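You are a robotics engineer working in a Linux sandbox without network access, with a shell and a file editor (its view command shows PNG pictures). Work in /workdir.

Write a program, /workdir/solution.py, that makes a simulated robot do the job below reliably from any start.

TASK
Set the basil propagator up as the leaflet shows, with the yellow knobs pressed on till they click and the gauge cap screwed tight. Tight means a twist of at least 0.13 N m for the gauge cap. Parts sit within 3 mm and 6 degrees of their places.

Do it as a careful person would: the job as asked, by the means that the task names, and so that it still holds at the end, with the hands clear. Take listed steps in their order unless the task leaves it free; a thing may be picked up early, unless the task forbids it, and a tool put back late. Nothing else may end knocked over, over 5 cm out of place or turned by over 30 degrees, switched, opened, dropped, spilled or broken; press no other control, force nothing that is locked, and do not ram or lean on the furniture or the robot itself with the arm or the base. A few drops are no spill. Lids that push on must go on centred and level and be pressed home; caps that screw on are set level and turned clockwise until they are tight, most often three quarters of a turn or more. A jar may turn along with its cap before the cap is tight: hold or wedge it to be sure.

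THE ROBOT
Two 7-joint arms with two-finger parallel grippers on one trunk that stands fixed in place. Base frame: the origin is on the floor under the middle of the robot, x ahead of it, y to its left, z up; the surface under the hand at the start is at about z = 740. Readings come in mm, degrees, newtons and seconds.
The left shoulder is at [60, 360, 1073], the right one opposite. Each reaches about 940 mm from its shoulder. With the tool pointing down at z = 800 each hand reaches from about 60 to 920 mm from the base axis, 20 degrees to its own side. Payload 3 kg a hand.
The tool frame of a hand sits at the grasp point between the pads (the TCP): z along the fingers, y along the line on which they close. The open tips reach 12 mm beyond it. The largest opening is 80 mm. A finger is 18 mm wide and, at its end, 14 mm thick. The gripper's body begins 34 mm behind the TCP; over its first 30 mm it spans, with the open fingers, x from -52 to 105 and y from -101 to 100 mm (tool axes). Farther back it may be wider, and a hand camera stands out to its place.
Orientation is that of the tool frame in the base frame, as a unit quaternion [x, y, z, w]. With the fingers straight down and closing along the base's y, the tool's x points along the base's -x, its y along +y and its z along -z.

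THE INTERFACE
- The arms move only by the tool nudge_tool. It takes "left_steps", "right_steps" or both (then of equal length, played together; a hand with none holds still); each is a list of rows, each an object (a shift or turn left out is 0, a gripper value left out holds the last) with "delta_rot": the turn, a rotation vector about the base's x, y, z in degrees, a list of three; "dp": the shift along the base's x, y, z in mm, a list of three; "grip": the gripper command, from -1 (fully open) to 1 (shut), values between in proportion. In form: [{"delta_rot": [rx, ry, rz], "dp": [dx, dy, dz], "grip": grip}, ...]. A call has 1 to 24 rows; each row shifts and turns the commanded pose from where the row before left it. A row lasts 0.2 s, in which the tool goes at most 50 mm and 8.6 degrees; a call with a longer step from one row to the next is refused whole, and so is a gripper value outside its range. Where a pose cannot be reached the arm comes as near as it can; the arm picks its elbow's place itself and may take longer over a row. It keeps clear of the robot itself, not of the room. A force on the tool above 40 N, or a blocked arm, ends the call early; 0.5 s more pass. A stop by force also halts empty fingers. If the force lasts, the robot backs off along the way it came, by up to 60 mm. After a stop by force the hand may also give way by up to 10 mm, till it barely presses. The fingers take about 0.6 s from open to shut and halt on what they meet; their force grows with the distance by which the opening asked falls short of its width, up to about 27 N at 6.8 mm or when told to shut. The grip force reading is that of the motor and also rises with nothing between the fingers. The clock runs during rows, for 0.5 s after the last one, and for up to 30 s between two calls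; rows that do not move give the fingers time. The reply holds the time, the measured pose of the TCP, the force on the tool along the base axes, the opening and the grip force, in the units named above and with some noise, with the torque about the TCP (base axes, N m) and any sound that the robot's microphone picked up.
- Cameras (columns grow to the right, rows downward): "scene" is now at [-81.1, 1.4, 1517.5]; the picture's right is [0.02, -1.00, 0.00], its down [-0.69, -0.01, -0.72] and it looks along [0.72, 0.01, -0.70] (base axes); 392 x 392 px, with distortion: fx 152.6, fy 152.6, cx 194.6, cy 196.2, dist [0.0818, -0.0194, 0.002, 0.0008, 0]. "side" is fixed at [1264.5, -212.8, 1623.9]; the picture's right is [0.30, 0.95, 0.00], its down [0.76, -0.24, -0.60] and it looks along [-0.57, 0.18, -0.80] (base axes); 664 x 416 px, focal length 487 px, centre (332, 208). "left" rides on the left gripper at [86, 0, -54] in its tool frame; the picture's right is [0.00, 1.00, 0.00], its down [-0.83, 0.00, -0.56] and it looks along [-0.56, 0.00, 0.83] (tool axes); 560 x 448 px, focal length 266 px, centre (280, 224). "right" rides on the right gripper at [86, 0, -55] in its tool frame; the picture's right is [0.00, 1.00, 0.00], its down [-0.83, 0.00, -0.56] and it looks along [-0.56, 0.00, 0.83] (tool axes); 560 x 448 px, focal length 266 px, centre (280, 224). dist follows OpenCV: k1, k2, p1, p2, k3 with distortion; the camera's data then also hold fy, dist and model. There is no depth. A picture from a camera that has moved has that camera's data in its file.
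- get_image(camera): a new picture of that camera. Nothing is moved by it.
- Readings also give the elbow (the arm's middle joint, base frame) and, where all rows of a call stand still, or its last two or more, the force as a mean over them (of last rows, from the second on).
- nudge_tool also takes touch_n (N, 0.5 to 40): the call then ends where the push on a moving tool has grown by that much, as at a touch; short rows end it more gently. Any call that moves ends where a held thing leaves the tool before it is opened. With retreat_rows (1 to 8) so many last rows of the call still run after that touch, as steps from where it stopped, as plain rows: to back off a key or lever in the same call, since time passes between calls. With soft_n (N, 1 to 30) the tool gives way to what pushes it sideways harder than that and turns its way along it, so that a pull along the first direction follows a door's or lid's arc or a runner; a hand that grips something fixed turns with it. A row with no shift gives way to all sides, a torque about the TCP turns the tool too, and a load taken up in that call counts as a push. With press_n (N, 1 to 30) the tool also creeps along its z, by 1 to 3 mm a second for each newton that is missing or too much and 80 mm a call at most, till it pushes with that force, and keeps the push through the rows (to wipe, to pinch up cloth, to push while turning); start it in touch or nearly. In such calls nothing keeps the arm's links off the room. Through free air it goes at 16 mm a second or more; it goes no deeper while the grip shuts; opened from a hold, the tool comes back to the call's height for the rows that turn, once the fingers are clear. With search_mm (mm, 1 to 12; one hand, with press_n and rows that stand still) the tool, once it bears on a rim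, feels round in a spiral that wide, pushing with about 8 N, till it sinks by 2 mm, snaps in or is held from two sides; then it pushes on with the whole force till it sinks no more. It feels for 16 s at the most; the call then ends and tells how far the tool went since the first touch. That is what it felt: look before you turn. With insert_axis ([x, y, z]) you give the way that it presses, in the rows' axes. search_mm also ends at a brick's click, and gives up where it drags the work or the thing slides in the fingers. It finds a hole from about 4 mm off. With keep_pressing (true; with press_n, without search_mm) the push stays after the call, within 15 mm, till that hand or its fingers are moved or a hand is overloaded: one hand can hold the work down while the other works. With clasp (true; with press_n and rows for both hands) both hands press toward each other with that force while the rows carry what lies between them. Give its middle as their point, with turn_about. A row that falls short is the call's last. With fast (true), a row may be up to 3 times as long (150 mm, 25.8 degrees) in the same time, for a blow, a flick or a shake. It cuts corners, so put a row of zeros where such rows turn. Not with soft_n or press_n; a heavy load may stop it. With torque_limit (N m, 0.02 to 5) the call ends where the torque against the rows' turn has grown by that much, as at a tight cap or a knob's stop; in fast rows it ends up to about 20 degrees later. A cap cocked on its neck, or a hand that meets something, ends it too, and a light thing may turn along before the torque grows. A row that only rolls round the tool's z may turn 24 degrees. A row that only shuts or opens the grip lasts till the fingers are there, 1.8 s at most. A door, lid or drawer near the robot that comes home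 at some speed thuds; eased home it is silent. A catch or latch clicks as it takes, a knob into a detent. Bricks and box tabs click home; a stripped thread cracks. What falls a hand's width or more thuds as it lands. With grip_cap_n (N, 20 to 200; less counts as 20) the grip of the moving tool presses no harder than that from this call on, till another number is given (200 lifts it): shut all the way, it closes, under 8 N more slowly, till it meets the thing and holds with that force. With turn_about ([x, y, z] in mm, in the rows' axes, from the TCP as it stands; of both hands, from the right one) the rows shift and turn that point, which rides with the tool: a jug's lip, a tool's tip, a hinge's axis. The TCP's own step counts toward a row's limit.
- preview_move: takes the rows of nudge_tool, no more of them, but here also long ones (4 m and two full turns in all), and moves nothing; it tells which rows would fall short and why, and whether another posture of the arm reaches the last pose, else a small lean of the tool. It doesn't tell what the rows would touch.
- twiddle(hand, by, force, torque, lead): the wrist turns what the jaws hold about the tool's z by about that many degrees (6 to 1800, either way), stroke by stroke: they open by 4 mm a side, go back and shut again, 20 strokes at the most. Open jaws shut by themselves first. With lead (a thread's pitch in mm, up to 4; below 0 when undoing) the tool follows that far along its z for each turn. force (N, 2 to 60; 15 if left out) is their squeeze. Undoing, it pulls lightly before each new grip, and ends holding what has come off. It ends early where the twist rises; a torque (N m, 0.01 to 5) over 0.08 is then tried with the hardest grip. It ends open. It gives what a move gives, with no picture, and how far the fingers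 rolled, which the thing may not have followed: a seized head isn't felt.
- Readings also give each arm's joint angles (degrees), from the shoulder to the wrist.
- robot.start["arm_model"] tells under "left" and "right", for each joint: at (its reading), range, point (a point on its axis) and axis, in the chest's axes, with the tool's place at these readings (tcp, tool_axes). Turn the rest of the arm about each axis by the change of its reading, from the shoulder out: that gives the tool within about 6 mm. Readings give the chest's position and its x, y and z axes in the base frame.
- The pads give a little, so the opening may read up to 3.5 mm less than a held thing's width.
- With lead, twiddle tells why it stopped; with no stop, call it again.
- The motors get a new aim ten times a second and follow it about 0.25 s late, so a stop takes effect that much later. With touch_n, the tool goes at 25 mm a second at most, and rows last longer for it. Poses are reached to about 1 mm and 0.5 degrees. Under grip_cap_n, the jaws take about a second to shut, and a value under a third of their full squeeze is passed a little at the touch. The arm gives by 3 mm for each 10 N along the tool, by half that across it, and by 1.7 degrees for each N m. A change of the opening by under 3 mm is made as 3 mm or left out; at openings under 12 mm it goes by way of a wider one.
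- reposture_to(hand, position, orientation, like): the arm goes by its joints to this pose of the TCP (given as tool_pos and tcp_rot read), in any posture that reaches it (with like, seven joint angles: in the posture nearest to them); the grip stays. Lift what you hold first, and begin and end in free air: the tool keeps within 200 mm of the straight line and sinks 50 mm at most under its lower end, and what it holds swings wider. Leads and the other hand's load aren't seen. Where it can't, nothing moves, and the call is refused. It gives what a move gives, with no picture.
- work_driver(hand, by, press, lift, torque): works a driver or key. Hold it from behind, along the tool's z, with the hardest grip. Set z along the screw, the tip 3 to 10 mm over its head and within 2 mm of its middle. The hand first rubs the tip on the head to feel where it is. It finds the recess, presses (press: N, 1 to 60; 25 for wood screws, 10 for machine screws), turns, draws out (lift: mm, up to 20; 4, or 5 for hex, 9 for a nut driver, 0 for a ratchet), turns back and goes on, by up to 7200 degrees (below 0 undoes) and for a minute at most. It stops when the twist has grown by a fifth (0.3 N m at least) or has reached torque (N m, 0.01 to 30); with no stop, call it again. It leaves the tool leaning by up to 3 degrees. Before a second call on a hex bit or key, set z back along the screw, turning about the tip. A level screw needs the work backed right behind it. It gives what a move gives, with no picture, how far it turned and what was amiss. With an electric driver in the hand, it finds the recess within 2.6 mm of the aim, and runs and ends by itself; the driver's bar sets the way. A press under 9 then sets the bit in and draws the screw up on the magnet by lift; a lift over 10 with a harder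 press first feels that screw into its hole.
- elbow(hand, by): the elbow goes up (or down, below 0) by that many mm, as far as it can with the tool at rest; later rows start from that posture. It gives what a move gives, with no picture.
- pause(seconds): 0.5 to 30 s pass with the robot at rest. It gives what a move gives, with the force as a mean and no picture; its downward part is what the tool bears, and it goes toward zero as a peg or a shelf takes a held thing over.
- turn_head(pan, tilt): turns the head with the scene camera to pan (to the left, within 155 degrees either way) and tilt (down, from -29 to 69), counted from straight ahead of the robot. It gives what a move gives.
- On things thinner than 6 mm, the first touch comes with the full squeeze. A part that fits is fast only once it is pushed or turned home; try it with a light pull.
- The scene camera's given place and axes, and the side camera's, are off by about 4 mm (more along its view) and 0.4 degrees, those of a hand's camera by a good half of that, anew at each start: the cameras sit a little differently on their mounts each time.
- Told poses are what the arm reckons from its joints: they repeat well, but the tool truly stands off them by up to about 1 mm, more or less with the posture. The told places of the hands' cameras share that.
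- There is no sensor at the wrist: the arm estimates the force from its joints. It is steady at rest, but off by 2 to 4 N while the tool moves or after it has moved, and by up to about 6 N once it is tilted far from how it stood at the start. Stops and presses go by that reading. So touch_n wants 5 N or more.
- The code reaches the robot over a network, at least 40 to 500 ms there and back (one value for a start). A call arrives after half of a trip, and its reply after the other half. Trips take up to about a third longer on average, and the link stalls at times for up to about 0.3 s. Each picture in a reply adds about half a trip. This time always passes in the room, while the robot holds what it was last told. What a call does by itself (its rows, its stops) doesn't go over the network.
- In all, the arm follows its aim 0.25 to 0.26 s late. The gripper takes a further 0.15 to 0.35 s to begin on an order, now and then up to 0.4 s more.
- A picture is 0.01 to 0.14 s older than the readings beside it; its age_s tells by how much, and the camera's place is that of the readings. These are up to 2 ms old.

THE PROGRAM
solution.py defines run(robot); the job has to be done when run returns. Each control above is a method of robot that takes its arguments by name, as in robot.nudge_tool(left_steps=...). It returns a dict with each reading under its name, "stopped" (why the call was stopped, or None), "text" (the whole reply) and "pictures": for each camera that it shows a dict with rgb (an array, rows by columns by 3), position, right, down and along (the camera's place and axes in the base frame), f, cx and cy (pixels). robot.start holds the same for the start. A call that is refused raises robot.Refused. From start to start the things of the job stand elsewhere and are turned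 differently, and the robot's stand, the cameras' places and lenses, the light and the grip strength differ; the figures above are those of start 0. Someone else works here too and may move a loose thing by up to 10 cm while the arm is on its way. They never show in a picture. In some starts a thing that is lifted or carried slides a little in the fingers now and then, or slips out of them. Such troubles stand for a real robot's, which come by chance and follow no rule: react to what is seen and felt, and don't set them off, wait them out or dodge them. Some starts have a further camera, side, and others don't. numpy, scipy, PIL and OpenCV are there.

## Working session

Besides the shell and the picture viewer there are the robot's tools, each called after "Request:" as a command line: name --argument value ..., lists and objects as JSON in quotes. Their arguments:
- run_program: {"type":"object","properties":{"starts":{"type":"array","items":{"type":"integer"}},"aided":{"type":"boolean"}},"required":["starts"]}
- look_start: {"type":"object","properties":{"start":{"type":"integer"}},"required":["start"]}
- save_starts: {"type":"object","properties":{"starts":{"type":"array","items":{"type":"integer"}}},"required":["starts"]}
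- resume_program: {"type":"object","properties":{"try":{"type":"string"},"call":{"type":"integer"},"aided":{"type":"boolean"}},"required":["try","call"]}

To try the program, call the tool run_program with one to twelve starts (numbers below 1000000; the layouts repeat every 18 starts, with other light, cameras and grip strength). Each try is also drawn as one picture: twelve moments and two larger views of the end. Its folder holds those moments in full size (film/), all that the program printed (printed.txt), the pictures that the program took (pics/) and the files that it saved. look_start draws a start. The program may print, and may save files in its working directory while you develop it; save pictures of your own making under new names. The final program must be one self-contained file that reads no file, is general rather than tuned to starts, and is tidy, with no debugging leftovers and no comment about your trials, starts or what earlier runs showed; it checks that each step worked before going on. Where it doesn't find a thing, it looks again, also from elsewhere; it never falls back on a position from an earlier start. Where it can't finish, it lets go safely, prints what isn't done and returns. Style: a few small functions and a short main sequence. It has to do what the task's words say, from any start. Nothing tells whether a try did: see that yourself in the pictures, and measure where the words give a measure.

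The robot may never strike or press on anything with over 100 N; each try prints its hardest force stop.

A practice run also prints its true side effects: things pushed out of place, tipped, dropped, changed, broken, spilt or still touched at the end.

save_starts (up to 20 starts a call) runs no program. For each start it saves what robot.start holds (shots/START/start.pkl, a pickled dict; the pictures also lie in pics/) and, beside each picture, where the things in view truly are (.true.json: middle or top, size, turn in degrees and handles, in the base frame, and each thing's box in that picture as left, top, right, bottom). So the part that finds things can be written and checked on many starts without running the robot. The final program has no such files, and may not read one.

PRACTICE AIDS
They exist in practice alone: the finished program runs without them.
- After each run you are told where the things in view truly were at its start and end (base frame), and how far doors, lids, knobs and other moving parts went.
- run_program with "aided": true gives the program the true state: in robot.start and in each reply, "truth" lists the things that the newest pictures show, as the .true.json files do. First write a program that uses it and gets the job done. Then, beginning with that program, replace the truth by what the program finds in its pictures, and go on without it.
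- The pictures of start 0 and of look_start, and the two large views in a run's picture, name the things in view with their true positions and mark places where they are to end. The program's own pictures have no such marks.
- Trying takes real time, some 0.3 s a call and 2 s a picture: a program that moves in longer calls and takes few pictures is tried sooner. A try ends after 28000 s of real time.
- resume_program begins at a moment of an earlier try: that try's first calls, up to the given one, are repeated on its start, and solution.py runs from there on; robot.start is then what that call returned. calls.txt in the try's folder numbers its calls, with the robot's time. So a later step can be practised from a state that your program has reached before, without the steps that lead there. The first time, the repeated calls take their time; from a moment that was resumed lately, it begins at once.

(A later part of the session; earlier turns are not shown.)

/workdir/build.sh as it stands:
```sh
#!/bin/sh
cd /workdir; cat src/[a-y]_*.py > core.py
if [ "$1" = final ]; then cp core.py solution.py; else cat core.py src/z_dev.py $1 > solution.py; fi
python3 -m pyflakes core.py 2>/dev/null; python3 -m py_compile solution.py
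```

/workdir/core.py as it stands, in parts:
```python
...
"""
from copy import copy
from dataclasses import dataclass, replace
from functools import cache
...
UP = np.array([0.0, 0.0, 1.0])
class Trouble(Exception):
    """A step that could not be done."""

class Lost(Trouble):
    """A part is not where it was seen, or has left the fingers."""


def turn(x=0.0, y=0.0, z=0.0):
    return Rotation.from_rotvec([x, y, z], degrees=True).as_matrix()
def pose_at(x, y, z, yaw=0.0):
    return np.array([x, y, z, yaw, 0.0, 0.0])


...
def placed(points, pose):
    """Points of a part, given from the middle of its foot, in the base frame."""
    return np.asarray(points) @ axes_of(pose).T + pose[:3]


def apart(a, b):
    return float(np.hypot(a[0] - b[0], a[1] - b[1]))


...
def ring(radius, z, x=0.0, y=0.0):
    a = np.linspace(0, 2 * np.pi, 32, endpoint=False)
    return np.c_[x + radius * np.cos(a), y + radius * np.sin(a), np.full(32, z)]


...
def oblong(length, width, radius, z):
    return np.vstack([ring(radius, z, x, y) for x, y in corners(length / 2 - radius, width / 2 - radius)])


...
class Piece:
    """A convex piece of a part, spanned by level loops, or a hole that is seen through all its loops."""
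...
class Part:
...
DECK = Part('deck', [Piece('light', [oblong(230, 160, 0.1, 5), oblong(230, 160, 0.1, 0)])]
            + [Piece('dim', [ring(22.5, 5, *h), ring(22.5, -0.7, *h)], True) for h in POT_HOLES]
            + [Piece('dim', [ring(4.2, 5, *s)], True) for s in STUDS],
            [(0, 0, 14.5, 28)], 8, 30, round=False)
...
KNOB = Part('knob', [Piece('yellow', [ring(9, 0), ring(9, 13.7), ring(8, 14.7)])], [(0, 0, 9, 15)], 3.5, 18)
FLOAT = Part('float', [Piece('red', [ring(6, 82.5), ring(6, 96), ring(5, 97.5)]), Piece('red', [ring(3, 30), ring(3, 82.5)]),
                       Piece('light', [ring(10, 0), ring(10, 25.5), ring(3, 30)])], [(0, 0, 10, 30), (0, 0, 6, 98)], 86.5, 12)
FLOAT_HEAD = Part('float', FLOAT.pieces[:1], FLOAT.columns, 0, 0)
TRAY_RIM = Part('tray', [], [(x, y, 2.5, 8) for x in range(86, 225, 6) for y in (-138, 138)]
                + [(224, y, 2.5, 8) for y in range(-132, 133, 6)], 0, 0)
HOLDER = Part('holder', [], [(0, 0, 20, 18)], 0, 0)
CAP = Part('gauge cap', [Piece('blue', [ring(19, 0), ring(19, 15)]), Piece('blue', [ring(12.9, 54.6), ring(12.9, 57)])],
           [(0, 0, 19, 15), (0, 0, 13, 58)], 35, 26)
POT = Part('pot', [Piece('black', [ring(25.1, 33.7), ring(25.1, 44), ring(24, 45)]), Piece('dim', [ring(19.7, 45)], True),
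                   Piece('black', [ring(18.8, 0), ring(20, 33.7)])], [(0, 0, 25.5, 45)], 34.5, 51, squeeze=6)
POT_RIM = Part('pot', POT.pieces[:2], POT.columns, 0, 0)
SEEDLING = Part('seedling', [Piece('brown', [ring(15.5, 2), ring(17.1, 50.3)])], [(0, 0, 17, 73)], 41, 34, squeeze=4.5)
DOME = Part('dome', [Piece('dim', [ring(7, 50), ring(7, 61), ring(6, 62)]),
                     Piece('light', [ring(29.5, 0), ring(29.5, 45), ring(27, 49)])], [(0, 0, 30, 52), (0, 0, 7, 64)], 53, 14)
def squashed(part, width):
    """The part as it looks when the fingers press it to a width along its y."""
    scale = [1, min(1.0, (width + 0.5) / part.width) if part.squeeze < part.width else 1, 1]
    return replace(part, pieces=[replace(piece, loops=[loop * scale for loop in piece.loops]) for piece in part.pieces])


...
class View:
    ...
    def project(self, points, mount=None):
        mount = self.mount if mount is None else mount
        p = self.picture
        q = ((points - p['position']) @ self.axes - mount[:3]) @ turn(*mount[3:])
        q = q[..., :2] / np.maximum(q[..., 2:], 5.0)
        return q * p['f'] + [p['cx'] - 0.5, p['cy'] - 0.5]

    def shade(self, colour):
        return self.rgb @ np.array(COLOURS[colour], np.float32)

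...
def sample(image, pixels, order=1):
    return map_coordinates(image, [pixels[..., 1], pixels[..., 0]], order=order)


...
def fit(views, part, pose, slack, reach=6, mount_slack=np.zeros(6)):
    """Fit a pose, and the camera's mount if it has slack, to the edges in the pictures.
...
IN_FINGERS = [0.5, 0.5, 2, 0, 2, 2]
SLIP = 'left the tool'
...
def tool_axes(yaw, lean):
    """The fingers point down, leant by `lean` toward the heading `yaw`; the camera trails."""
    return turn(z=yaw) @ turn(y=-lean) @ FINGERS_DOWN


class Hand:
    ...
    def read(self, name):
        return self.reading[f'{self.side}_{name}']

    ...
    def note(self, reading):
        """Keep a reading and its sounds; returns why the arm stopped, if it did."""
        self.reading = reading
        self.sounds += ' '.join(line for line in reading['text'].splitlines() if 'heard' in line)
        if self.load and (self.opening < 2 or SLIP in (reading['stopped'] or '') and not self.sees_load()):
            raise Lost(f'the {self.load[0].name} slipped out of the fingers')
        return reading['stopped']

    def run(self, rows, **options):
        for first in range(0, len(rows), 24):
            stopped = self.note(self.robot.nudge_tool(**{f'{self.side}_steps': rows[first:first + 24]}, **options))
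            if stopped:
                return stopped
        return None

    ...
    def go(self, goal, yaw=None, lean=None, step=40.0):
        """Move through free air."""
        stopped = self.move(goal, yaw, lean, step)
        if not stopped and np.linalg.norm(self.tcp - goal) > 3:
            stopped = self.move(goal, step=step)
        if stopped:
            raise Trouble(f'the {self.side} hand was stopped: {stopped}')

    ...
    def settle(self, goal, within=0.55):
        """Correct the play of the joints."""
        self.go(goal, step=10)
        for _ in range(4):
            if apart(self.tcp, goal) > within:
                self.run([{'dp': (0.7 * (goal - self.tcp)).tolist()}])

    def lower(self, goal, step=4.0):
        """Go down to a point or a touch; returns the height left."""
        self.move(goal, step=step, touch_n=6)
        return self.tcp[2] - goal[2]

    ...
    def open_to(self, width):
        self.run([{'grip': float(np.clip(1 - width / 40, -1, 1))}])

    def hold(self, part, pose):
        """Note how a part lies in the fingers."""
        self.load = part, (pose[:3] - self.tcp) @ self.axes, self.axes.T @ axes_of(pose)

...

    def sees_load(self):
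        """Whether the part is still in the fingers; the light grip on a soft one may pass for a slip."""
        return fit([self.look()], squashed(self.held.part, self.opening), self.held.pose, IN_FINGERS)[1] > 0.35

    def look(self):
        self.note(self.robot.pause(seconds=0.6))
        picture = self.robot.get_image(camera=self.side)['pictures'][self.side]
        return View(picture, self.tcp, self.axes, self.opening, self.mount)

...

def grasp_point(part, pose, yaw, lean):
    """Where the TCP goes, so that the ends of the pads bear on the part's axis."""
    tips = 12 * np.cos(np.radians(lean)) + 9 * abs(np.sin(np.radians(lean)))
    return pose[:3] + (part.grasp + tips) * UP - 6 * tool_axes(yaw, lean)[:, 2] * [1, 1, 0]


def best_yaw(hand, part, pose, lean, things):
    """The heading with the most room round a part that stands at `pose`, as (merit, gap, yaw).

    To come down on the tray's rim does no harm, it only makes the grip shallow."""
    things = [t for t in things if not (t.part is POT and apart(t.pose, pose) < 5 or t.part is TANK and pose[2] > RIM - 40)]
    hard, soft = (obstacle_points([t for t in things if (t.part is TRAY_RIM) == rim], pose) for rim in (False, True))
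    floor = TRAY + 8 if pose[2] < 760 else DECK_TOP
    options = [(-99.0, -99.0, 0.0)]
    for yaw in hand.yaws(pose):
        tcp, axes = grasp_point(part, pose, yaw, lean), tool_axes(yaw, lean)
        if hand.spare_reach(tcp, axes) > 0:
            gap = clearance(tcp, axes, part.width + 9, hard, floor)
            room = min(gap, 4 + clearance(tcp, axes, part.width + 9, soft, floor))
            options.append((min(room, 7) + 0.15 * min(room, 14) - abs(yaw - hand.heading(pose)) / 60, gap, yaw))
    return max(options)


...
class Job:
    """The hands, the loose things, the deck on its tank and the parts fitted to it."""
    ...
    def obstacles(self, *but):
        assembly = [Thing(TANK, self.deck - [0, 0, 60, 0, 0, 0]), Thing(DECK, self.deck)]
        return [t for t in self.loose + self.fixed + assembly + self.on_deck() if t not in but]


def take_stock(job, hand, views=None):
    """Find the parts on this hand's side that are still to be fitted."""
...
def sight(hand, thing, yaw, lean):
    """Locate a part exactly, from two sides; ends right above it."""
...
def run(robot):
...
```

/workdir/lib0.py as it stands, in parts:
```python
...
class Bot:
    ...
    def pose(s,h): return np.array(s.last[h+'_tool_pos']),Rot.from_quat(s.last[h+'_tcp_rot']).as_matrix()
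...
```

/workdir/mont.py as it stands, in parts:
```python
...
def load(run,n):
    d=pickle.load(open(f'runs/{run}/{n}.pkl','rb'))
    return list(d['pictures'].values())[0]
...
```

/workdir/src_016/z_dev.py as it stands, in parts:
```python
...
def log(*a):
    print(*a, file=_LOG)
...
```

Request:
run_program --starts '[205,210,212,203]' --aided true

```text
start 205: the program ran to its end; ended at 149 s after 100 calls; force stops 0; side effects: herb plug1 broken; herb plug2 broken; herb plug3 broken; picture: runs/017_start205/film.png
truly, at the start (base frame, mm): propagator tank middle [716.0, 17.0, 778.0], turned -176.0 degrees; planting deck middle [670.0, 291.0, 758.0], turned -90.0 degrees; level float middle [850.0, 341.0, 796.0], turned -90.0 degrees; seedling pot middle [621.0, -201.0, 766.0], turned -95.0 degrees; basil seedling middle [614.0, -283.0, 780.0], turned 175.0 degrees; clear dome middle [607.0, -368.0, 776.0], turned -95.0 degrees; seedling pot middle [699.0, -208.0, 766.0], turned -95.0 degrees; basil seedling middle [692.0, -290.0, 780.0], turned -150.0 degrees; clear dome middle [685.0, -374.0, 776.0], turned -95.0 degrees; seedling pot middle [777.0, -214.0, 766.0], turned -95.0 degrees; basil seedling middle [770.0, -296.0, 780.0], turned -115.0 degrees; clear dome middle [762.0, -381.0, 776.0], turned -95.0 degrees; seedling pot middle [854.0, -221.0, 766.0], turned -95.0 degrees; basil seedling middle [847.0, -303.0, 780.0], turned -80.0 degrees; clear dome middle [840.0, -387.0, 776.0], turned -95.0 degrees; locking knob middle [882.0, 407.0, 751.0], turned 48.0 degrees
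truly, at the end (base frame, mm): propagator tank middle [716.0, 17.0, 778.0], turned -176.0 degrees; planting deck middle [670.0, 291.0, 758.0], turned -90.0 degrees; level float middle [850.0, 341.0, 796.0], turned -90.0 degrees; seedling pot middle [621.0, -201.0, 766.0], turned -95.0 degrees; basil seedling middle [615.0, -283.0, 780.0], turned 176.0 degrees; clear dome middle [607.0, -368.0, 776.0], turned -95.0 degrees; seedling pot middle [699.0, -208.0, 766.0], turned -95.0 degrees; basil seedling middle [693.0, -290.0, 780.0], turned -150.0 degrees; clear dome middle [685.0, -374.0, 776.0], turned -95.0 degrees; seedling pot middle [777.0, -214.0, 766.0], turned -95.0 degrees; basil seedling middle [771.0, -297.0, 780.0], turned -115.0 degrees; clear dome middle [762.0, -381.0, 776.0], turned -95.0 degrees; seedling pot middle [854.0, -221.0, 766.0], turned -95.0 degrees; basil seedling middle [847.0, -303.0, 780.0], turned -79.0 degrees; clear dome middle [840.0, -387.0, 776.0], turned -95.0 degrees; locking knob middle [882.0, 407.0, 751.0], turned 48.0 degrees
[ 614. -283.] [29.5] [(28.1, 4.9, 'S'), (28.1, 4.5)] stops 0 m 0.63
[ 691. -289.] [35, 29.5] [(35.1, 0.2, ''), (25.4, 13.6, 'S'), (29.6, 0.5)] stops 0 m 0.18
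[ 769. -296.] [35, 28] [(35.1, 0.2, ''), (23.8, 14.5, 'S'), (28.5, 0.4)] stops 0 m 0.75
[ 847. -302.] [36, 32, 28.5] [(36.3, 0.0, ''), (31.2, 1.5, 'S'), (24.2, 13.5, 'S'), (28.5, 1.2)] stops 0 m 0.87

start 210: the program ran to its end; ended at 154 s after 101 calls; force stops 0; side effects: herb plug0 broken; picture: runs/017_start210/film.png
truly, at the start (base frame, mm): propagator tank middle [838.0, -54.0, 778.0], turned -100.0 degrees; planting deck middle [659.0, 237.0, 758.0], turned -89.0 degrees; level float middle [838.0, 290.0, 796.0], turned -89.0 degrees; seedling pot middle [620.0, -258.0, 766.0], turned -92.0 degrees; basil seedling middle [617.0, -340.0, 780.0], turned 178.0 degrees; clear dome middle [615.0, -425.0, 776.0], turned -92.0 degrees; seedling pot middle [698.0, -261.0, 766.0], turned -92.0 degrees; basil seedling middle [695.0, -343.0, 780.0], turned -147.0 degrees; clear dome middle [693.0, -428.0, 776.0], turned -92.0 degrees; seedling pot middle [776.0, -263.0, 766.0], turned -92.0 degrees; basil seedling middle [773.0, -345.0, 780.0], turned -112.0 degrees; clear dome middle [771.0, -430.0, 776.0], turned -92.0 degrees; seedling pot middle [854.0, -266.0, 766.0], turned -92.0 degrees; basil seedling middle [851.0, -348.0, 780.0], turned -77.0 degrees; clear dome middle [849.0, -433.0, 776.0], turned -92.0 degrees; locking knob middle [910.0, 240.0, 747.0], turned -78.0 degrees
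truly, at the end (base frame, mm): propagator tank middle [838.0, -54.0, 778.0], turned -100.0 degrees; planting deck middle [659.0, 237.0, 758.0], turned -89.0 degrees; level float middle [838.0, 290.0, 796.0], turned -89.0 degrees; seedling pot middle [620.0, -258.0, 766.0], turned -92.0 degrees; basil seedling middle [617.0, -340.0, 780.0], turned 179.0 degrees; clear dome middle [615.0, -425.0, 776.0], turned -92.0 degrees; seedling pot middle [698.0, -261.0, 766.0], turned -92.0 degrees; basil seedling middle [696.0, -342.0, 780.0], turned -146.0 degrees; clear dome middle [693.0, -428.0, 776.0], turned -92.0 degrees; seedling pot middle [776.0, -263.0, 766.0], turned -92.0 degrees; basil seedling middle [773.0, -346.0, 780.0], turned -111.0 degrees; clear dome middle [771.0, -430.0, 776.0], turned -92.0 degrees; seedling pot middle [854.0, -266.0, 766.0], turned -92.0 degrees; basil seedling middle [852.0, -348.0, 780.0], turned -77.0 degrees; clear dome middle [849.0, -433.0, 776.0], turned -92.0 degrees; locking knob middle [910.0, 240.0, 747.0], turned -78.0 degrees
[ 618. -340.] [29.5] [(23.5, 14.4, 'S'), (30.0, 0.1)] stops 0 m 0.91
[ 696. -343.] [35, 29.5] [(34.8, 0.0, ''), (28.6, 3.4, 'S'), (28.6, 4.0)] stops 0 m 0.98
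[ 774. -346.] [35, 28] [(34.6, 0.1, ''), (28.6, 3.5, ''), (28.6, 4.1)] stops 0 m 0.99
[ 852. -348.] [36, 32, 28.5] [(35.5, 0.1, ''), (31.7, 0.5, 'S'), (27.1, 5.3, 'S'), (27.4, 5.3)] stops 0 m 0.93

start 212: the program ran to its end; ended at 155 s after 100 calls; force stops 0; side effects: herb plug2 broken; herb plug3 broken; picture: runs/017_start212/film.png
truly, at the start (base frame, mm): propagator tank middle [694.0, -78.0, 778.0], turned 9.0 degrees; planting deck middle [681.0, 241.0, 758.0], turned -91.0 degrees; level float middle [862.0, 288.0, 796.0], turned -91.0 degrees; seedling pot middle [601.0, -262.0, 766.0], turned -91.0 degrees; basil seedling middle [599.0, -344.0, 780.0], turned 179.0 degrees; clear dome middle [597.0, -429.0, 776.0], turned -91.0 degrees; seedling pot middle [679.0, -264.0, 766.0], turned -91.0 degrees; basil seedling middle [677.0, -346.0, 780.0], turned -146.0 degrees; clear dome middle [675.0, -431.0, 776.0], turned -91.0 degrees; seedling pot middle [757.0, -266.0, 766.0], turned -91.0 degrees; basil seedling middle [755.0, -348.0, 780.0], turned -111.0 degrees; clear dome middle [753.0, -433.0, 776.0], turned -91.0 degrees; seedling pot middle [835.0, -268.0, 766.0], turned -91.0 degrees; basil seedling middle [833.0, -350.0, 780.0], turned -76.0 degrees; clear dome middle [831.0, -435.0, 776.0], turned -91.0 degrees; locking knob middle [896.0, 338.0, 751.0], turned -57.0 degrees
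truly, at the end (base frame, mm): propagator tank middle [694.0, -78.0, 778.0], turned 9.0 degrees; planting deck middle [681.0, 241.0, 758.0], turned -91.0 degrees; level float middle [862.0, 288.0, 796.0], turned -91.0 degrees; seedling pot middle [601.0, -262.0, 766.0], turned -91.0 degrees; basil seedling middle [601.0, -345.0, 780.0], turned 178.0 degrees; clear dome middle [597.0, -429.0, 776.0], turned -91.0 degrees; seedling pot middle [679.0, -264.0, 766.0], turned -91.0 degrees; basil seedling middle [678.0, -351.0, 780.0], turned -149.0 degrees; clear dome middle [675.0, -431.0, 776.0], turned -91.0 degrees; seedling pot middle [757.0, -266.0, 766.0], turned -91.0 degrees; basil seedling middle [757.0, -350.0, 780.0], turned -116.0 degrees; clear dome middle [753.0, -433.0, 776.0], turned -91.0 degrees; seedling pot middle [835.0, -268.0, 766.0], turned -91.0 degrees; basil seedling middle [834.0, -352.0, 780.0], turned -80.0 degrees; clear dome middle [831.0, -435.0, 776.0], turned -91.0 degrees; locking knob middle [896.0, 338.0, 751.0], turned -57.0 degrees
[ 604. -346.] [29.5] [(28.1, 3.7, 'S'), (28.1, 4.1)] stops 0 m 0.76
[ 680. -350.] [35, 29.5] [(35.3, 0.1, ''), (29.9, 2.5, ''), (29.9, 2.0)] stops 0 m 0.78
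[ 760. -350.] [35, 28] [(34.9, 0.1, ''), (28.1, 0.2, 'S'), (28.4, 0.5)] stops 0 m 0.85
[ 838. -352.] [36, 32, 28.5] [(36.4, 0.1, ''), (30.6, 1.4, ''), (23.0, 14.8, 'S'), (28.4, 0.5)] stops 0 m 0.46

start 203: the program ran to its end; ended at 156 s after 101 calls; force stops 0; side effects: herb plug1 broken; picture: runs/017_start203/film.png
truly, at the start (base frame, mm): propagator tank middle [779.0, -45.0, 778.0], turned -70.0 degrees; planting deck middle [667.0, 253.0, 758.0], turned -89.0 degrees; level float middle [846.0, 306.0, 796.0], turned -89.0 degrees; seedling pot middle [611.0, -273.0, 766.0], turned -86.0 degrees; basil seedling middle [618.0, -355.0, 780.0], turned -176.0 degrees; clear dome middle [624.0, -440.0, 776.0], turned -86.0 degrees; seedling pot middle [689.0, -267.0, 766.0], turned -86.0 degrees; basil seedling middle [696.0, -349.0, 780.0], turned -141.0 degrees; clear dome middle [702.0, -434.0, 776.0], turned -86.0 degrees; seedling pot middle [767.0, -261.0, 766.0], turned -86.0 degrees; basil seedling middle [773.0, -343.0, 780.0], turned -106.0 degrees; clear dome middle [780.0, -428.0, 776.0], turned -86.0 degrees; seedling pot middle [845.0, -255.0, 766.0], turned -86.0 degrees; basil seedling middle [851.0, -337.0, 780.0], turned -71.0 degrees; clear dome middle [858.0, -422.0, 776.0], turned -86.0 degrees; locking knob middle [874.0, 260.0, 751.0], turned 114.0 degrees
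truly, at the end (base frame, mm): propagator tank middle [779.0, -45.0, 778.0], turned -70.0 degrees; planting deck middle [667.0, 253.0, 758.0], turned -89.0 degrees; level float middle [846.0, 306.0, 796.0], turned -89.0 degrees; seedling pot middle [611.0, -273.0, 766.0], turned -86.0 degrees; basil seedling middle [618.0, -354.0, 780.0], turned -176.0 degrees; clear dome middle [625.0, -440.0, 776.0], turned -86.0 degrees; seedling pot middle [691.0, -269.0, 766.0], turned -85.0 degrees; basil seedling middle [695.0, -349.0, 780.0], turned -140.0 degrees; clear dome middle [702.0, -434.0, 776.0], turned -86.0 degrees; seedling pot middle [767.0, -261.0, 766.0], turned -86.0 degrees; basil seedling middle [774.0, -344.0, 780.0], turned -106.0 degrees; clear dome middle [780.0, -428.0, 776.0], turned -86.0 degrees; seedling pot middle [845.0, -255.0, 766.0], turned -86.0 degrees; basil seedling middle [851.0, -337.0, 780.0], turned -71.0 degrees; clear dome middle [858.0, -422.0, 776.0], turned -86.0 degrees; locking knob middle [874.0, 260.0, 751.0], turned 114.0 degrees
[ 616. -355.] [29.5] [(29.2, 3.3, ''), (29.2, 3.2)] stops 0 m 0.94
[ 688. -269.] [35, 29.5] [(35.4, 0.2, ''), (29.4, 0.1, ''), (29.4, 0.1)] stops 0 m 0.3
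[ 694. -349.] [35, 28] [(35.4, 0.0, ''), (27.8, 12.6, ''), (28.3, 0.6)] stops 0 m 0.96
[ 772. -343.] [36, 32, 28.5] [(36.1, 0.0, ''), (29.4, 2.8, 'S'), (29.0, 3.0, 'S'), (29.2, 3.2)] stops 0 m 0.97
```

```bash
cd /workdir; cat > x/e4.py <<'E'
def _run(robot):
    job = Job(robot); right = job.right
    job.deck = pose_at(400, 600, 800, 90)
    take_stock(job, right)
    S = sorted((t for t in job.loose if t.part is SEEDLING), key=lambda t: t.pose[0])
    g = lambda w: 1 - w / 40
    def A(): right.open_to(31.5)
    def B(): right.run([{'grip': g(w)} for w in np.arange(37, 29.9, -0.5)])
    def C(): right.run([{'grip': g(w), 'dp': [0, 0, 0.01]} for w in np.arange(37, 29.9, -0.35)])
    def D(): right.run([{'grip': g(30.5)}], grip_cap_n=20)
    for t, way in zip(S, (A, B, C, D)):
        lean = 0 if t.pose[0] < 850 else 10
        _, gap, yaw = best_yaw(right, SEEDLING, t.pose, lean, job.obstacles(t))
        right.open_to(43)
        top = sight(right, t, yaw, lean)
        point = grasp_point(SEEDLING, t.pose, yaw, lean)
        right.settle(np.r_[point[:2], top + 20]); right.lower(point, 8)
        out = []
        for i in range(10):
            c = right.reading['clock']; way(); o = (right.opening, right.read('grip_force'), 'S' if right.reading['stopped'] else '', round(right.reading['clock'] - c, 1))
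            right.note(robot.pause(seconds=1)); out.append(f"{o[0]}/{o[1]}{o[2]} {o[3]}s>{right.opening}/{right.read('grip_force')}")
            right.open_to(38)
        log('RES', way.__name__, t.pose[:2].round(), ' | '.join(out))
        right.open_to(43); right.go(point + 60 * UP)
E
./build.sh x/e4.py
```

```text
(no output)
```

Request:
run_program --starts '[205,212]'

```text
start 205: the program ran to its end; ended at 353 s after 179 calls; force stops 0; side effects: none; picture: runs/018_start205/film.png
truly, at the start (base frame, mm): propagator tank middle [716.0, 17.0, 778.0], turned -176.0 degrees; planting deck middle [670.0, 291.0, 758.0], turned -90.0 degrees; level float middle [850.0, 341.0, 796.0], turned -90.0 degrees; seedling pot middle [621.0, -201.0, 766.0], turned -95.0 degrees; basil seedling middle [614.0, -283.0, 780.0], turned 175.0 degrees; clear dome middle [607.0, -368.0, 776.0], turned -95.0 degrees; seedling pot middle [699.0, -208.0, 766.0], turned -95.0 degrees; basil seedling middle [692.0, -290.0, 780.0], turned -150.0 degrees; clear dome middle [685.0, -374.0, 776.0], turned -95.0 degrees; seedling pot middle [777.0, -214.0, 766.0], turned -95.0 degrees; basil seedling middle [770.0, -296.0, 780.0], turned -115.0 degrees; clear dome middle [762.0, -381.0, 776.0], turned -95.0 degrees; seedling pot middle [854.0, -221.0, 766.0], turned -95.0 degrees; basil seedling middle [847.0, -303.0, 780.0], turned -80.0 degrees; clear dome middle [840.0, -387.0, 776.0], turned -95.0 degrees; locking knob middle [882.0, 407.0, 751.0], turned 48.0 degrees
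truly, at the end (base frame, mm): propagator tank middle [716.0, 17.0, 778.0], turned -176.0 degrees; planting deck middle [670.0, 291.0, 758.0], turned -90.0 degrees; level float middle [850.0, 341.0, 796.0], turned -90.0 degrees; seedling pot middle [621.0, -201.0, 766.0], turned -95.0 degrees; basil seedling middle [614.0, -283.0, 780.0], turned 173.0 degrees; clear dome middle [607.0, -368.0, 776.0], turned -95.0 degrees; seedling pot middle [699.0, -208.0, 766.0], turned -95.0 degrees; basil seedling middle [692.0, -290.0, 780.0], turned -153.0 degrees; clear dome middle [685.0, -374.0, 776.0], turned -95.0 degrees; seedling pot middle [777.0, -214.0, 766.0], turned -95.0 degrees; basil seedling middle [770.0, -296.0, 780.0], turned -118.0 degrees; clear dome middle [762.0, -381.0, 776.0], turned -95.0 degrees; seedling pot middle [854.0, -221.0, 766.0], turned -95.0 degrees; basil seedling middle [847.0, -304.0, 780.0], turned -83.0 degrees; clear dome middle [840.0, -387.0, 776.0], turned -95.0 degrees; locking knob middle [882.0, 407.0, 751.0], turned 48.0 degrees

start 212: the program ran to its end; ended at 328 s after 177 calls; force stops 0; side effects: herb plug1 broken; herb plug2 broken; picture: runs/018_start212/film.png
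truly, at the start (base frame, mm): propagator tank middle [694.0, -78.0, 778.0], turned 9.0 degrees; planting deck middle [681.0, 241.0, 758.0], turned -91.0 degrees; level float middle [862.0, 288.0, 796.0], turned -91.0 degrees; seedling pot middle [601.0, -262.0, 766.0], turned -91.0 degrees; basil seedling middle [599.0, -344.0, 780.0], turned 179.0 degrees; clear dome middle [597.0, -429.0, 776.0], turned -91.0 degrees; seedling pot middle [679.0, -264.0, 766.0], turned -91.0 degrees; basil seedling middle [677.0, -346.0, 780.0], turned -146.0 degrees; clear dome middle [675.0, -431.0, 776.0], turned -91.0 degrees; seedling pot middle [757.0, -266.0, 766.0], turned -91.0 degrees; basil seedling middle [755.0, -348.0, 780.0], turned -111.0 degrees; clear dome middle [753.0, -433.0, 776.0], turned -91.0 degrees; seedling pot middle [835.0, -268.0, 766.0], turned -91.0 degrees; basil seedling middle [833.0, -350.0, 780.0], turned -76.0 degrees; clear dome middle [831.0, -435.0, 776.0], turned -91.0 degrees; locking knob middle [896.0, 338.0, 751.0], turned -57.0 degrees
truly, at the end (base frame, mm): propagator tank middle [694.0, -78.0, 778.0], turned 9.0 degrees; planting deck middle [681.0, 241.0, 758.0], turned -91.0 degrees; level float middle [862.0, 288.0, 796.0], turned -91.0 degrees; seedling pot middle [601.0, -262.0, 766.0], turned -91.0 degrees; basil seedling middle [599.0, -346.0, 780.0], turned 178.0 degrees; clear dome middle [597.0, -429.0, 776.0], turned -91.0 degrees; seedling pot middle [679.0, -264.0, 766.0], turned -91.0 degrees; basil seedling middle [677.0, -348.0, 780.0], turned -146.0 degrees; clear dome middle [675.0, -431.0, 776.0], turned -91.0 degrees; seedling pot middle [757.0, -266.0, 766.0], turned -91.0 degrees; basil seedling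 middle [755.0, -350.0, 780.0], turned -110.0 degrees; clear dome middle [753.0, -433.0, 776.0], turned -91.0 degrees; seedling pot middle [835.0, -268.0, 766.0], turned -91.0 degrees; basil seedling middle [833.0, -352.0, 780.0], turned -77.0 degrees; clear dome middle [831.0, -435.0, 776.0], turned -91.0 degrees; locking knob middle [896.0, 338.0, 751.0], turned -57.0 degrees
```

```bash
cd /workdir; grep -h RES runs/018*/log.txt
```

```text
RES A [ 614. -282.] 30.4/2.6S 1.2s>30.4/2.3 | 30.8/1.5S 1.4s>30.8/1.8 | 31.2/2.1S 1.3s>31.2/1.3 | 31.6/1.8 1.0s>31.6/0.9 | 30.8/1.4S 1.4s>30.8/1.0 | 30.4/2.0S 1.2s>30.4/2.8 | 30.8/1.6S 1.5s>30.8/1.9 | 30.4/2.3S 1.5s>30.4/1.6 | 31.2/1.5S 1.5s>31.2/1.7 | 31.6/1.1 1.0s>31.6/0.8
RES B [ 691. -289.] 30.4/1.6 4.5s>30.4/2.1 | 26.1/10.9S 3.0s>32.0/0.8 | 29.6/0.2 4.5s>30.0/1.6 | 29.6/1.1 14.3s>29.6/1.3 | 29.6/0.7 4.8s>29.6/1.2 | 29.6/1.6 4.6s>29.6/1.2 | 29.2/1.3S 3.9s>29.2/1.6 | 28.9/2.7 10.1s>30.0/1.2 | 30.4/1.1 4.0s>30.4/0.6 | 29.6/1.1S 4.1s>29.6/1.8
RES C [ 769. -296.] 30.8/1.1 10.9s>30.4/0.9 | 30.8/1.3 14.8s>30.8/0.8 | 28.9/2.2 4.8s>28.9/1.8 | 28.9/2.2 4.8s>28.9/2.3 | 29.6/22.0 5.6s>30.8/0.3 | 28.9/1.7 4.8s>28.9/2.1 | 29.6/1.3 4.8s>29.6/1.4 | 29.6/1.1 4.8s>29.6/1.3 | 28.5/1.5 4.8s>28.5/2.0 | 28.1/17.8S 5.8s>30.4/1.1
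RES D [ 847. -302.] 30.0/2.1S 1.5s>29.6/1.7 | 25.4/11.7S 1.4s>30.4/0.6 | 29.6/2.6 1.0s>29.2/1.4 | 30.4/1.4 1.2s>30.4/0.7 | 25.0/11.0S 1.2s>30.8/0.0 | 30.8/0.2 1.9s>30.8/0.9 | 30.4/0.6 1.9s>30.8/0.8 | 29.6/2.5 1.0s>29.2/1.2 | 30.4/0.9 1.2s>30.4/1.0 | 29.2/1.6 1.4s>29.2/1.4
RES A [ 604. -346.] 30.6/1.3S 1.3s>30.6/2.3 | 30.6/1.3S 1.2s>30.6/1.4 | 30.2/1.8 1.5s>30.2/2.4 | 31.7/0.8 1.0s>31.7/0.9 | 30.6/1.6S 1.1s>30.6/1.9 | 30.6/2.1 1.0s>30.2/2.1 | 31.7/1.6 1.3s>31.7/1.1 | 30.6/1.0S 1.3s>31.0/1.0 | 30.6/1.2S 1.4s>30.6/1.8 | 30.6/1.7S 1.3s>30.6/1.8
RES B [ 682. -349.] 30.2/0.5 4.4s>30.2/0.3 | 29.5/1.0S 3.9s>29.5/1.3 | 29.5/1.2S 3.9s>29.5/0.8 | 31.7/0.1 3.6s>31.7/0.0 | 31.7/0.1 3.6s>31.7/0.1 | 28.4/1.2 3.9s>28.4/1.9 | 31.7/0.1 3.7s>31.7/0.2 | 31.7/0.2 3.7s>31.7/0.1 | 31.7/0.1 3.6s>31.7/0.1 | 31.7/0.1 3.6s>31.7/0.0
RES C [ 760. -350.] 31.0/0.9 11.1s>30.6/0.2 | 31.7/0.2 4.9s>31.7/0.0 | 31.7/0.2 4.9s>31.7/0.0 | 31.7/0.1 4.9s>31.7/0.0 | 31.7/0.0 4.9s>31.7/0.1 | 31.7/0.0 4.9s>31.7/0.1 | 31.7/0.1 4.9s>31.7/0.1 | 31.7/0.1 4.9s>31.7/0.0 | 31.7/0.1 4.9s>31.7/0.0 | 31.7/0.1 4.8s>31.7/0.1
RES D [ 838. -352.] 24.5/11.8S 1.5s>30.2/0.6 | 32.4/0.1 1.1s>29.5/0.5 | 31.7/0.0 1.3s>31.7/0.2 | 31.7/0.1 1.3s>31.7/0.0 | 31.7/0.1 1.1s>31.7/0.1 | 31.7/0.0 1.2s>31.7/0.1 | 31.7/0.0 1.2s>31.7/0.1 | 31.7/0.1 1.2s>31.7/0.1 | 31.7/0.0 1.2s>31.7/0.1 | 30.2/0.5 1.4s>30.2/0.2
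```

```bash
cd /workdir; python3 - <<'E'
s=open('src/a_head.py').read()
s=s.replace("from copy import copy\n","from contextlib import suppress\nfrom copy import copy\n")
s=s.replace('''class Lost(Trouble):
    """A part is not where it was seen, or has left the fingers."""


''','''def require(condition, trouble):
    if not condition:
        raise Trouble(trouble)


''')
open('src/a_head.py','w').write(s)

s=open('src/b_parts.py').read()
a=s.index("TRAY_RIM = ");b=s.index("HOLDER = ")
s=s[:a]+'''TRAY_RIM = Part('tray', [Piece('dim', [oblong(320, 274, 14, 6), oblong(320, 274, 14, -2)])],
                [(x, y, 2, 8) for x in range(-162, 163, 6) for y in range(-138, 139, 6) if abs(x) > 160 or abs(y) > 136],
                0, 0, round=False)
'''+s[b:]
s=s.replace("41, 34, squeeze=4.5)","41, 34, squeeze=2.5)").replace("(0, 0, 13, 58)], 35, 26)","(0, 0, 13, 58)], 35, 28)")
open('src/b_parts.py','w').write(s)

s=open('src/d_hand.py').read()
s=s.replace('''        if self.load and (self.opening < 2 or SLIP in (reading['stopped'] or '') and not self.sees_load()):
            raise Lost(f'the {self.load[0].name} slipped out of the fingers')
        return reading['stopped']
''','''        if self.load and (self.opening < 2 or SLIP in (reading['stopped'] or '')):
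            self.check_load()
        return reading['stopped']
''')
s=s.replace('''        if stopped:
            raise Trouble(f'the {self.side} hand was stopped: {stopped}')
''','''        require(not stopped, f'the {self.side} hand was stopped: {stopped}')
''')
a=s.index("    def sees_load");b=s.index("    def look(self)")
s=s[:a]+'''    def check_load(self):
        """Look whether the part is still in the fingers and how far it has slid; returns the view."""
        thing, self.load = self.held, None
        require(self.opening > 2, f'the {thing.part.name} is not in the fingers')
        view, shape = self.look(), squashed(thing.part, self.opening)
        fits = [fit([view], shape, thing.pose - pose_at(0, 0, slide), IN_FINGERS) for slide in (0, 4, 8, 12)]
        pose, match = max(fits, key=lambda f: f[1] - 0.015 * abs(f[0][2] - thing.pose[2]))
        log('in hand', (pose[:3] - thing.pose[:3]) @ self.axes, (pose - thing.pose)[4:], round(match, 2))
        require(match > 0.33, f'the {thing.part.name} is not in the fingers')
        self.hold(thing.part, pose if np.linalg.norm(pose[:3] - thing.pose[:3]) > 2.5 or not thing.part.round else thing.pose)
        return view

'''+s[b:]
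s=s.replace('''    """Where the TCP goes, so that the ends of the pads bear on the part's axis."""
    tips = 12 * np.cos(np.radians(lean)) + 9 * abs(np.sin(np.radians(lean)))
    return pose[:3] + (part.grasp + tips) * UP - 6 * tool_axes(yaw, lean)[:, 2] * [1, 1, 0]
''','''    """Where the TCP goes, so that the lowest corners of the pads are at the part's grasp height."""
    return pose[:3] + (part.grasp + 12 * np.cos(np.radians(lean)) + 9 * abs(np.sin(np.radians(lean)))) * UP
''').replace("def grasp_point(part, pose, yaw, lean)","def grasp_point(part, pose, lean)").replace("grasp_point(part, pose, yaw, lean)","grasp_point(part, pose, lean)")
s=s.replace("To come down on the tray's rim does no harm, it only makes the grip shallow.","The tray's rim counts for less, since it only makes the grip shallow.")
open('src/d_hand.py','w').write(s)
E
cat > t_thr.py <<'E'
from dv import *
from multiprocessing import Pool
import re,collections
VIS={POT:POT_RIM,FLOAT:FLOAT_HEAD}
P={p.name:p for p in (KNOB,FLOAT,CAP,POT,SEEDLING,DOME,DECK)}
def leaves(view,seat):
    px=view.project(placed(np.vstack([ring(r,z) for r in (5,10) for z in (64,69)]),seat))
    return float(np.mean(sample(view.shade('green'),px)/sample(view.level,px)>0.2))
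def one(r):
    out=collections.defaultdict(list); L=open(f'runs/{r}/log.txt').read().split('\n'); F=fits(r); k=-1
    for i,l in enumerate(L):
        if not l.startswith('  fit '): continue
        k+=1; f=F[k]
        if f[1] not in P or f[1]=='deck': continue
        part=P[f[1]]; v=view(r,f[0][-1],f[5])
        if len(f[0])==2 and f[2][2]<760:
            out['sight '+f[1]].append(round(fit([v],part,f[3],np.zeros(6),2)[1],2))
        elif L[i+1].startswith('in hand') or L[i-2].startswith('held'):
            sh=squashed(part,v.d['opening'])
            fs=[fit([v],sh,f[2]-pose_at(0,0,s),IN_FINGERS) for s in (0,4,8,12)]
            p,m=max(fs,key=lambda x:x[1]-0.015*abs(x[0][2]-f[2][2]))
            out[('hand ' if L[i+1].startswith('in hand') else 'grip ')+f[1]].append(f'{m:.2f}/{p[2]-f[2][2]:.0f}')
        elif L[i+1].startswith(('INSTALL','#')) and L[i-1].startswith('  fit deck') and f[2][2]!=744 or part is FLOAT and L[i+1].startswith('INSTALL'):
            s=f[2].copy(); s[2]={KNOB:805,FLOAT:744,CAP:816,POT:772,SEEDLING:775,DOME:805.5}[part]
            if part is SEEDLING: out['seat seedling'].append(round(leaves(v,s),2)); continue
            p,m=fit([v],VIS.get(part,part),s,[3,3,0,0,0,0])
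            out['seat '+f[1]].append(f'{m:.2f}/{apart(p,s):.1f}')
        if L[i+1].startswith('in hand') and part in (POT,DOME,KNOB,FLOAT,CAP):
            pass
    return out
if __name__=='__main__':
    R=['016_start203','016_start205','016_start210','016_start212']; O=Pool(2).map(one,R)
    for k in sorted(set().union(*O)): print(k,' | '.join(' '.join(map(str,o[k])) for o in O))
E
cat src/[a-d]_*.py > core.py; python3 t_thr.py
```

```text
grip dome  | 0.74/1 0.93/0 0.94/0 0.94/-0 | 0.85/-0 0.84/-0 0.84/-0 0.84/-1 | 0.86/-0 0.91/-0 0.83/-0 0.77/-1
grip float 0.77/-1 0.84/-0 | 0.73/-1 0.88/1 | 0.77/-1 0.89/-0 | 0.78/0
grip gauge cap 0.85/1 0.88/0 | 0.86/-0 0.84/0 | 0.85/1 0.84/1 | 
grip knob 0.97/0 1.00/-0 1.00/0 0.97/-0 | 1.00/0 1.00/-0 1.00/-0 0.35/-0 | 1.00/0 1.00/-0 1.00/0 0.37/0 | 1.00/-0 1.00/0 0.88/1
grip pot 0.75/1 0.69/0 | 0.72/0 0.61/0 0.72/0 0.78/0 | 0.75/-0 0.72/0 0.71/-0 0.73/-0 | 0.83/0 0.75/0 0.74/-0 0.85/0
grip seedling  | 0.89/2 0.87/2 0.88/2 0.98/1 | 0.85/1 0.79/1 0.79/1 0.92/1 | 0.79/1 0.99/1 0.80/-0 0.99/1
hand dome  | 0.78/0 0.72/0 0.79/0 0.72/-1 | 0.77/-0 0.68/-1 0.77/-1 0.74/-1 | 0.78/-0 0.68/-0 0.77/-1 0.55/-0
hand float 0.76/1 | 0.73/0 | 0.73/-0 | 0.73/-0
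hand gauge cap 0.84/0 | 0.83/1 | 0.82/1 | 
hand knob 1.00/0 1.00/-0 1.00/0 0.88/-1 | 1.00/0 0.93/0 0.97/0 0.55/-1 | 1.00/-0 1.00/-0 1.00/-1 1.00/-0 0.73/0 | 1.00/0 1.00/-0 0.91/-4
hand pot 0.63/-6 0.71/-6 0.74/-5 0.77/-0 0.22/1 0.29/1 0.31/0 0.30/-3 | 0.78/1 0.75/1 0.71/0 0.77/0 | 0.77/0 0.73/-0 0.72/-0 0.73/-5 | 0.79/-0 0.74/0 0.78/-0 0.73/0
hand seedling  | 0.60/2 0.65/2 0.05/-1 0.67/1 | 0.69/1 0.08/1 0.58/1 0.26/-8 | 0.58/1 0.64/1 0.53/1 0.05/2
seat dome  | 0.86/1.2 0.78/1.2 0.57/1.0 0.76/1.4 | 0.85/1.1 0.79/1.0 0.70/2.0 0.83/2.3 | 0.75/0.2 0.80/1.2 0.61/1.1 0.75/0.5
seat float 1.00/0.4 | 1.00/0.6 | 1.00/1.0 | 1.00/1.8
seat gauge cap 0.86/0.4 | 0.86/0.5 | 0.84/0.4 | 
seat knob 1.00/0.9 1.00/0.1 1.00/1.0 1.00/1.0 | 0.99/1.6 1.00/1.4 1.00/0.8 1.00/2.6 | 0.98/1.3 1.00/1.4 1.00/0.5 1.00/1.3 | 1.00/0.6 1.00/0.3 1.00/0.6
seat pot  | 1.00/2.3 1.00/1.0 0.99/1.2 1.00/0.4 0.78/0.8 0.77/0.6 1.00/1.0 0.78/0.5 0.64/1.0 0.65/1.0 0.70/0.7 0.59/0.5 | 1.00/0.7 1.00/0.9 1.00/0.8 0.99/0.7 0.78/1.0 1.00/0.9 0.77/0.8 0.98/0.7 0.63/0.9 0.72/0.6 0.62/0.7 0.62/0.8 | 1.00/1.6 1.00/0.7 1.00/0.2 1.00/1.2 0.78/0.9 0.76/0.8 0.77/0.4 1.00/1.2 0.64/0.9 0.65/0.5 0.64/0.9 0.64/1.5
seat seedling  | 0.63 0.68 0.0 0.66 | 0.7 0.0 0.68 0.0 | 0.62 0.69 0.65 0.0
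sight dome  | 0.85 0.91 0.94 0.95 | 0.92 0.94 0.93 0.88 | 0.93 0.0 0.89 0.92 0.86
sight float 0.78 0.96 | 0.79 0.93 | 0.82 0.97 | 0.81
sight gauge cap 0.9 0.92 | 0.89 0.89 | 0.89 0.94 | 
sight knob 1.0 1.0 1.0 1.0 | 1.0 1.0 0.0 1.0 0.58 0.75 | 1.0 1.0 1.0 1.0 | 1.0 1.0 1.0
sight pot 0.79 0.87 | 0.76 0.77 0.78 0.8 | 0.84 0.78 0.92 0.83 | 0.78 0.85 0.75 0.87
sight seedling  | 0.85 0.86 0.82 0.8 | 0.86 0.89 0.79 0.81 | 0.89 0.86 0.81 0.81
```

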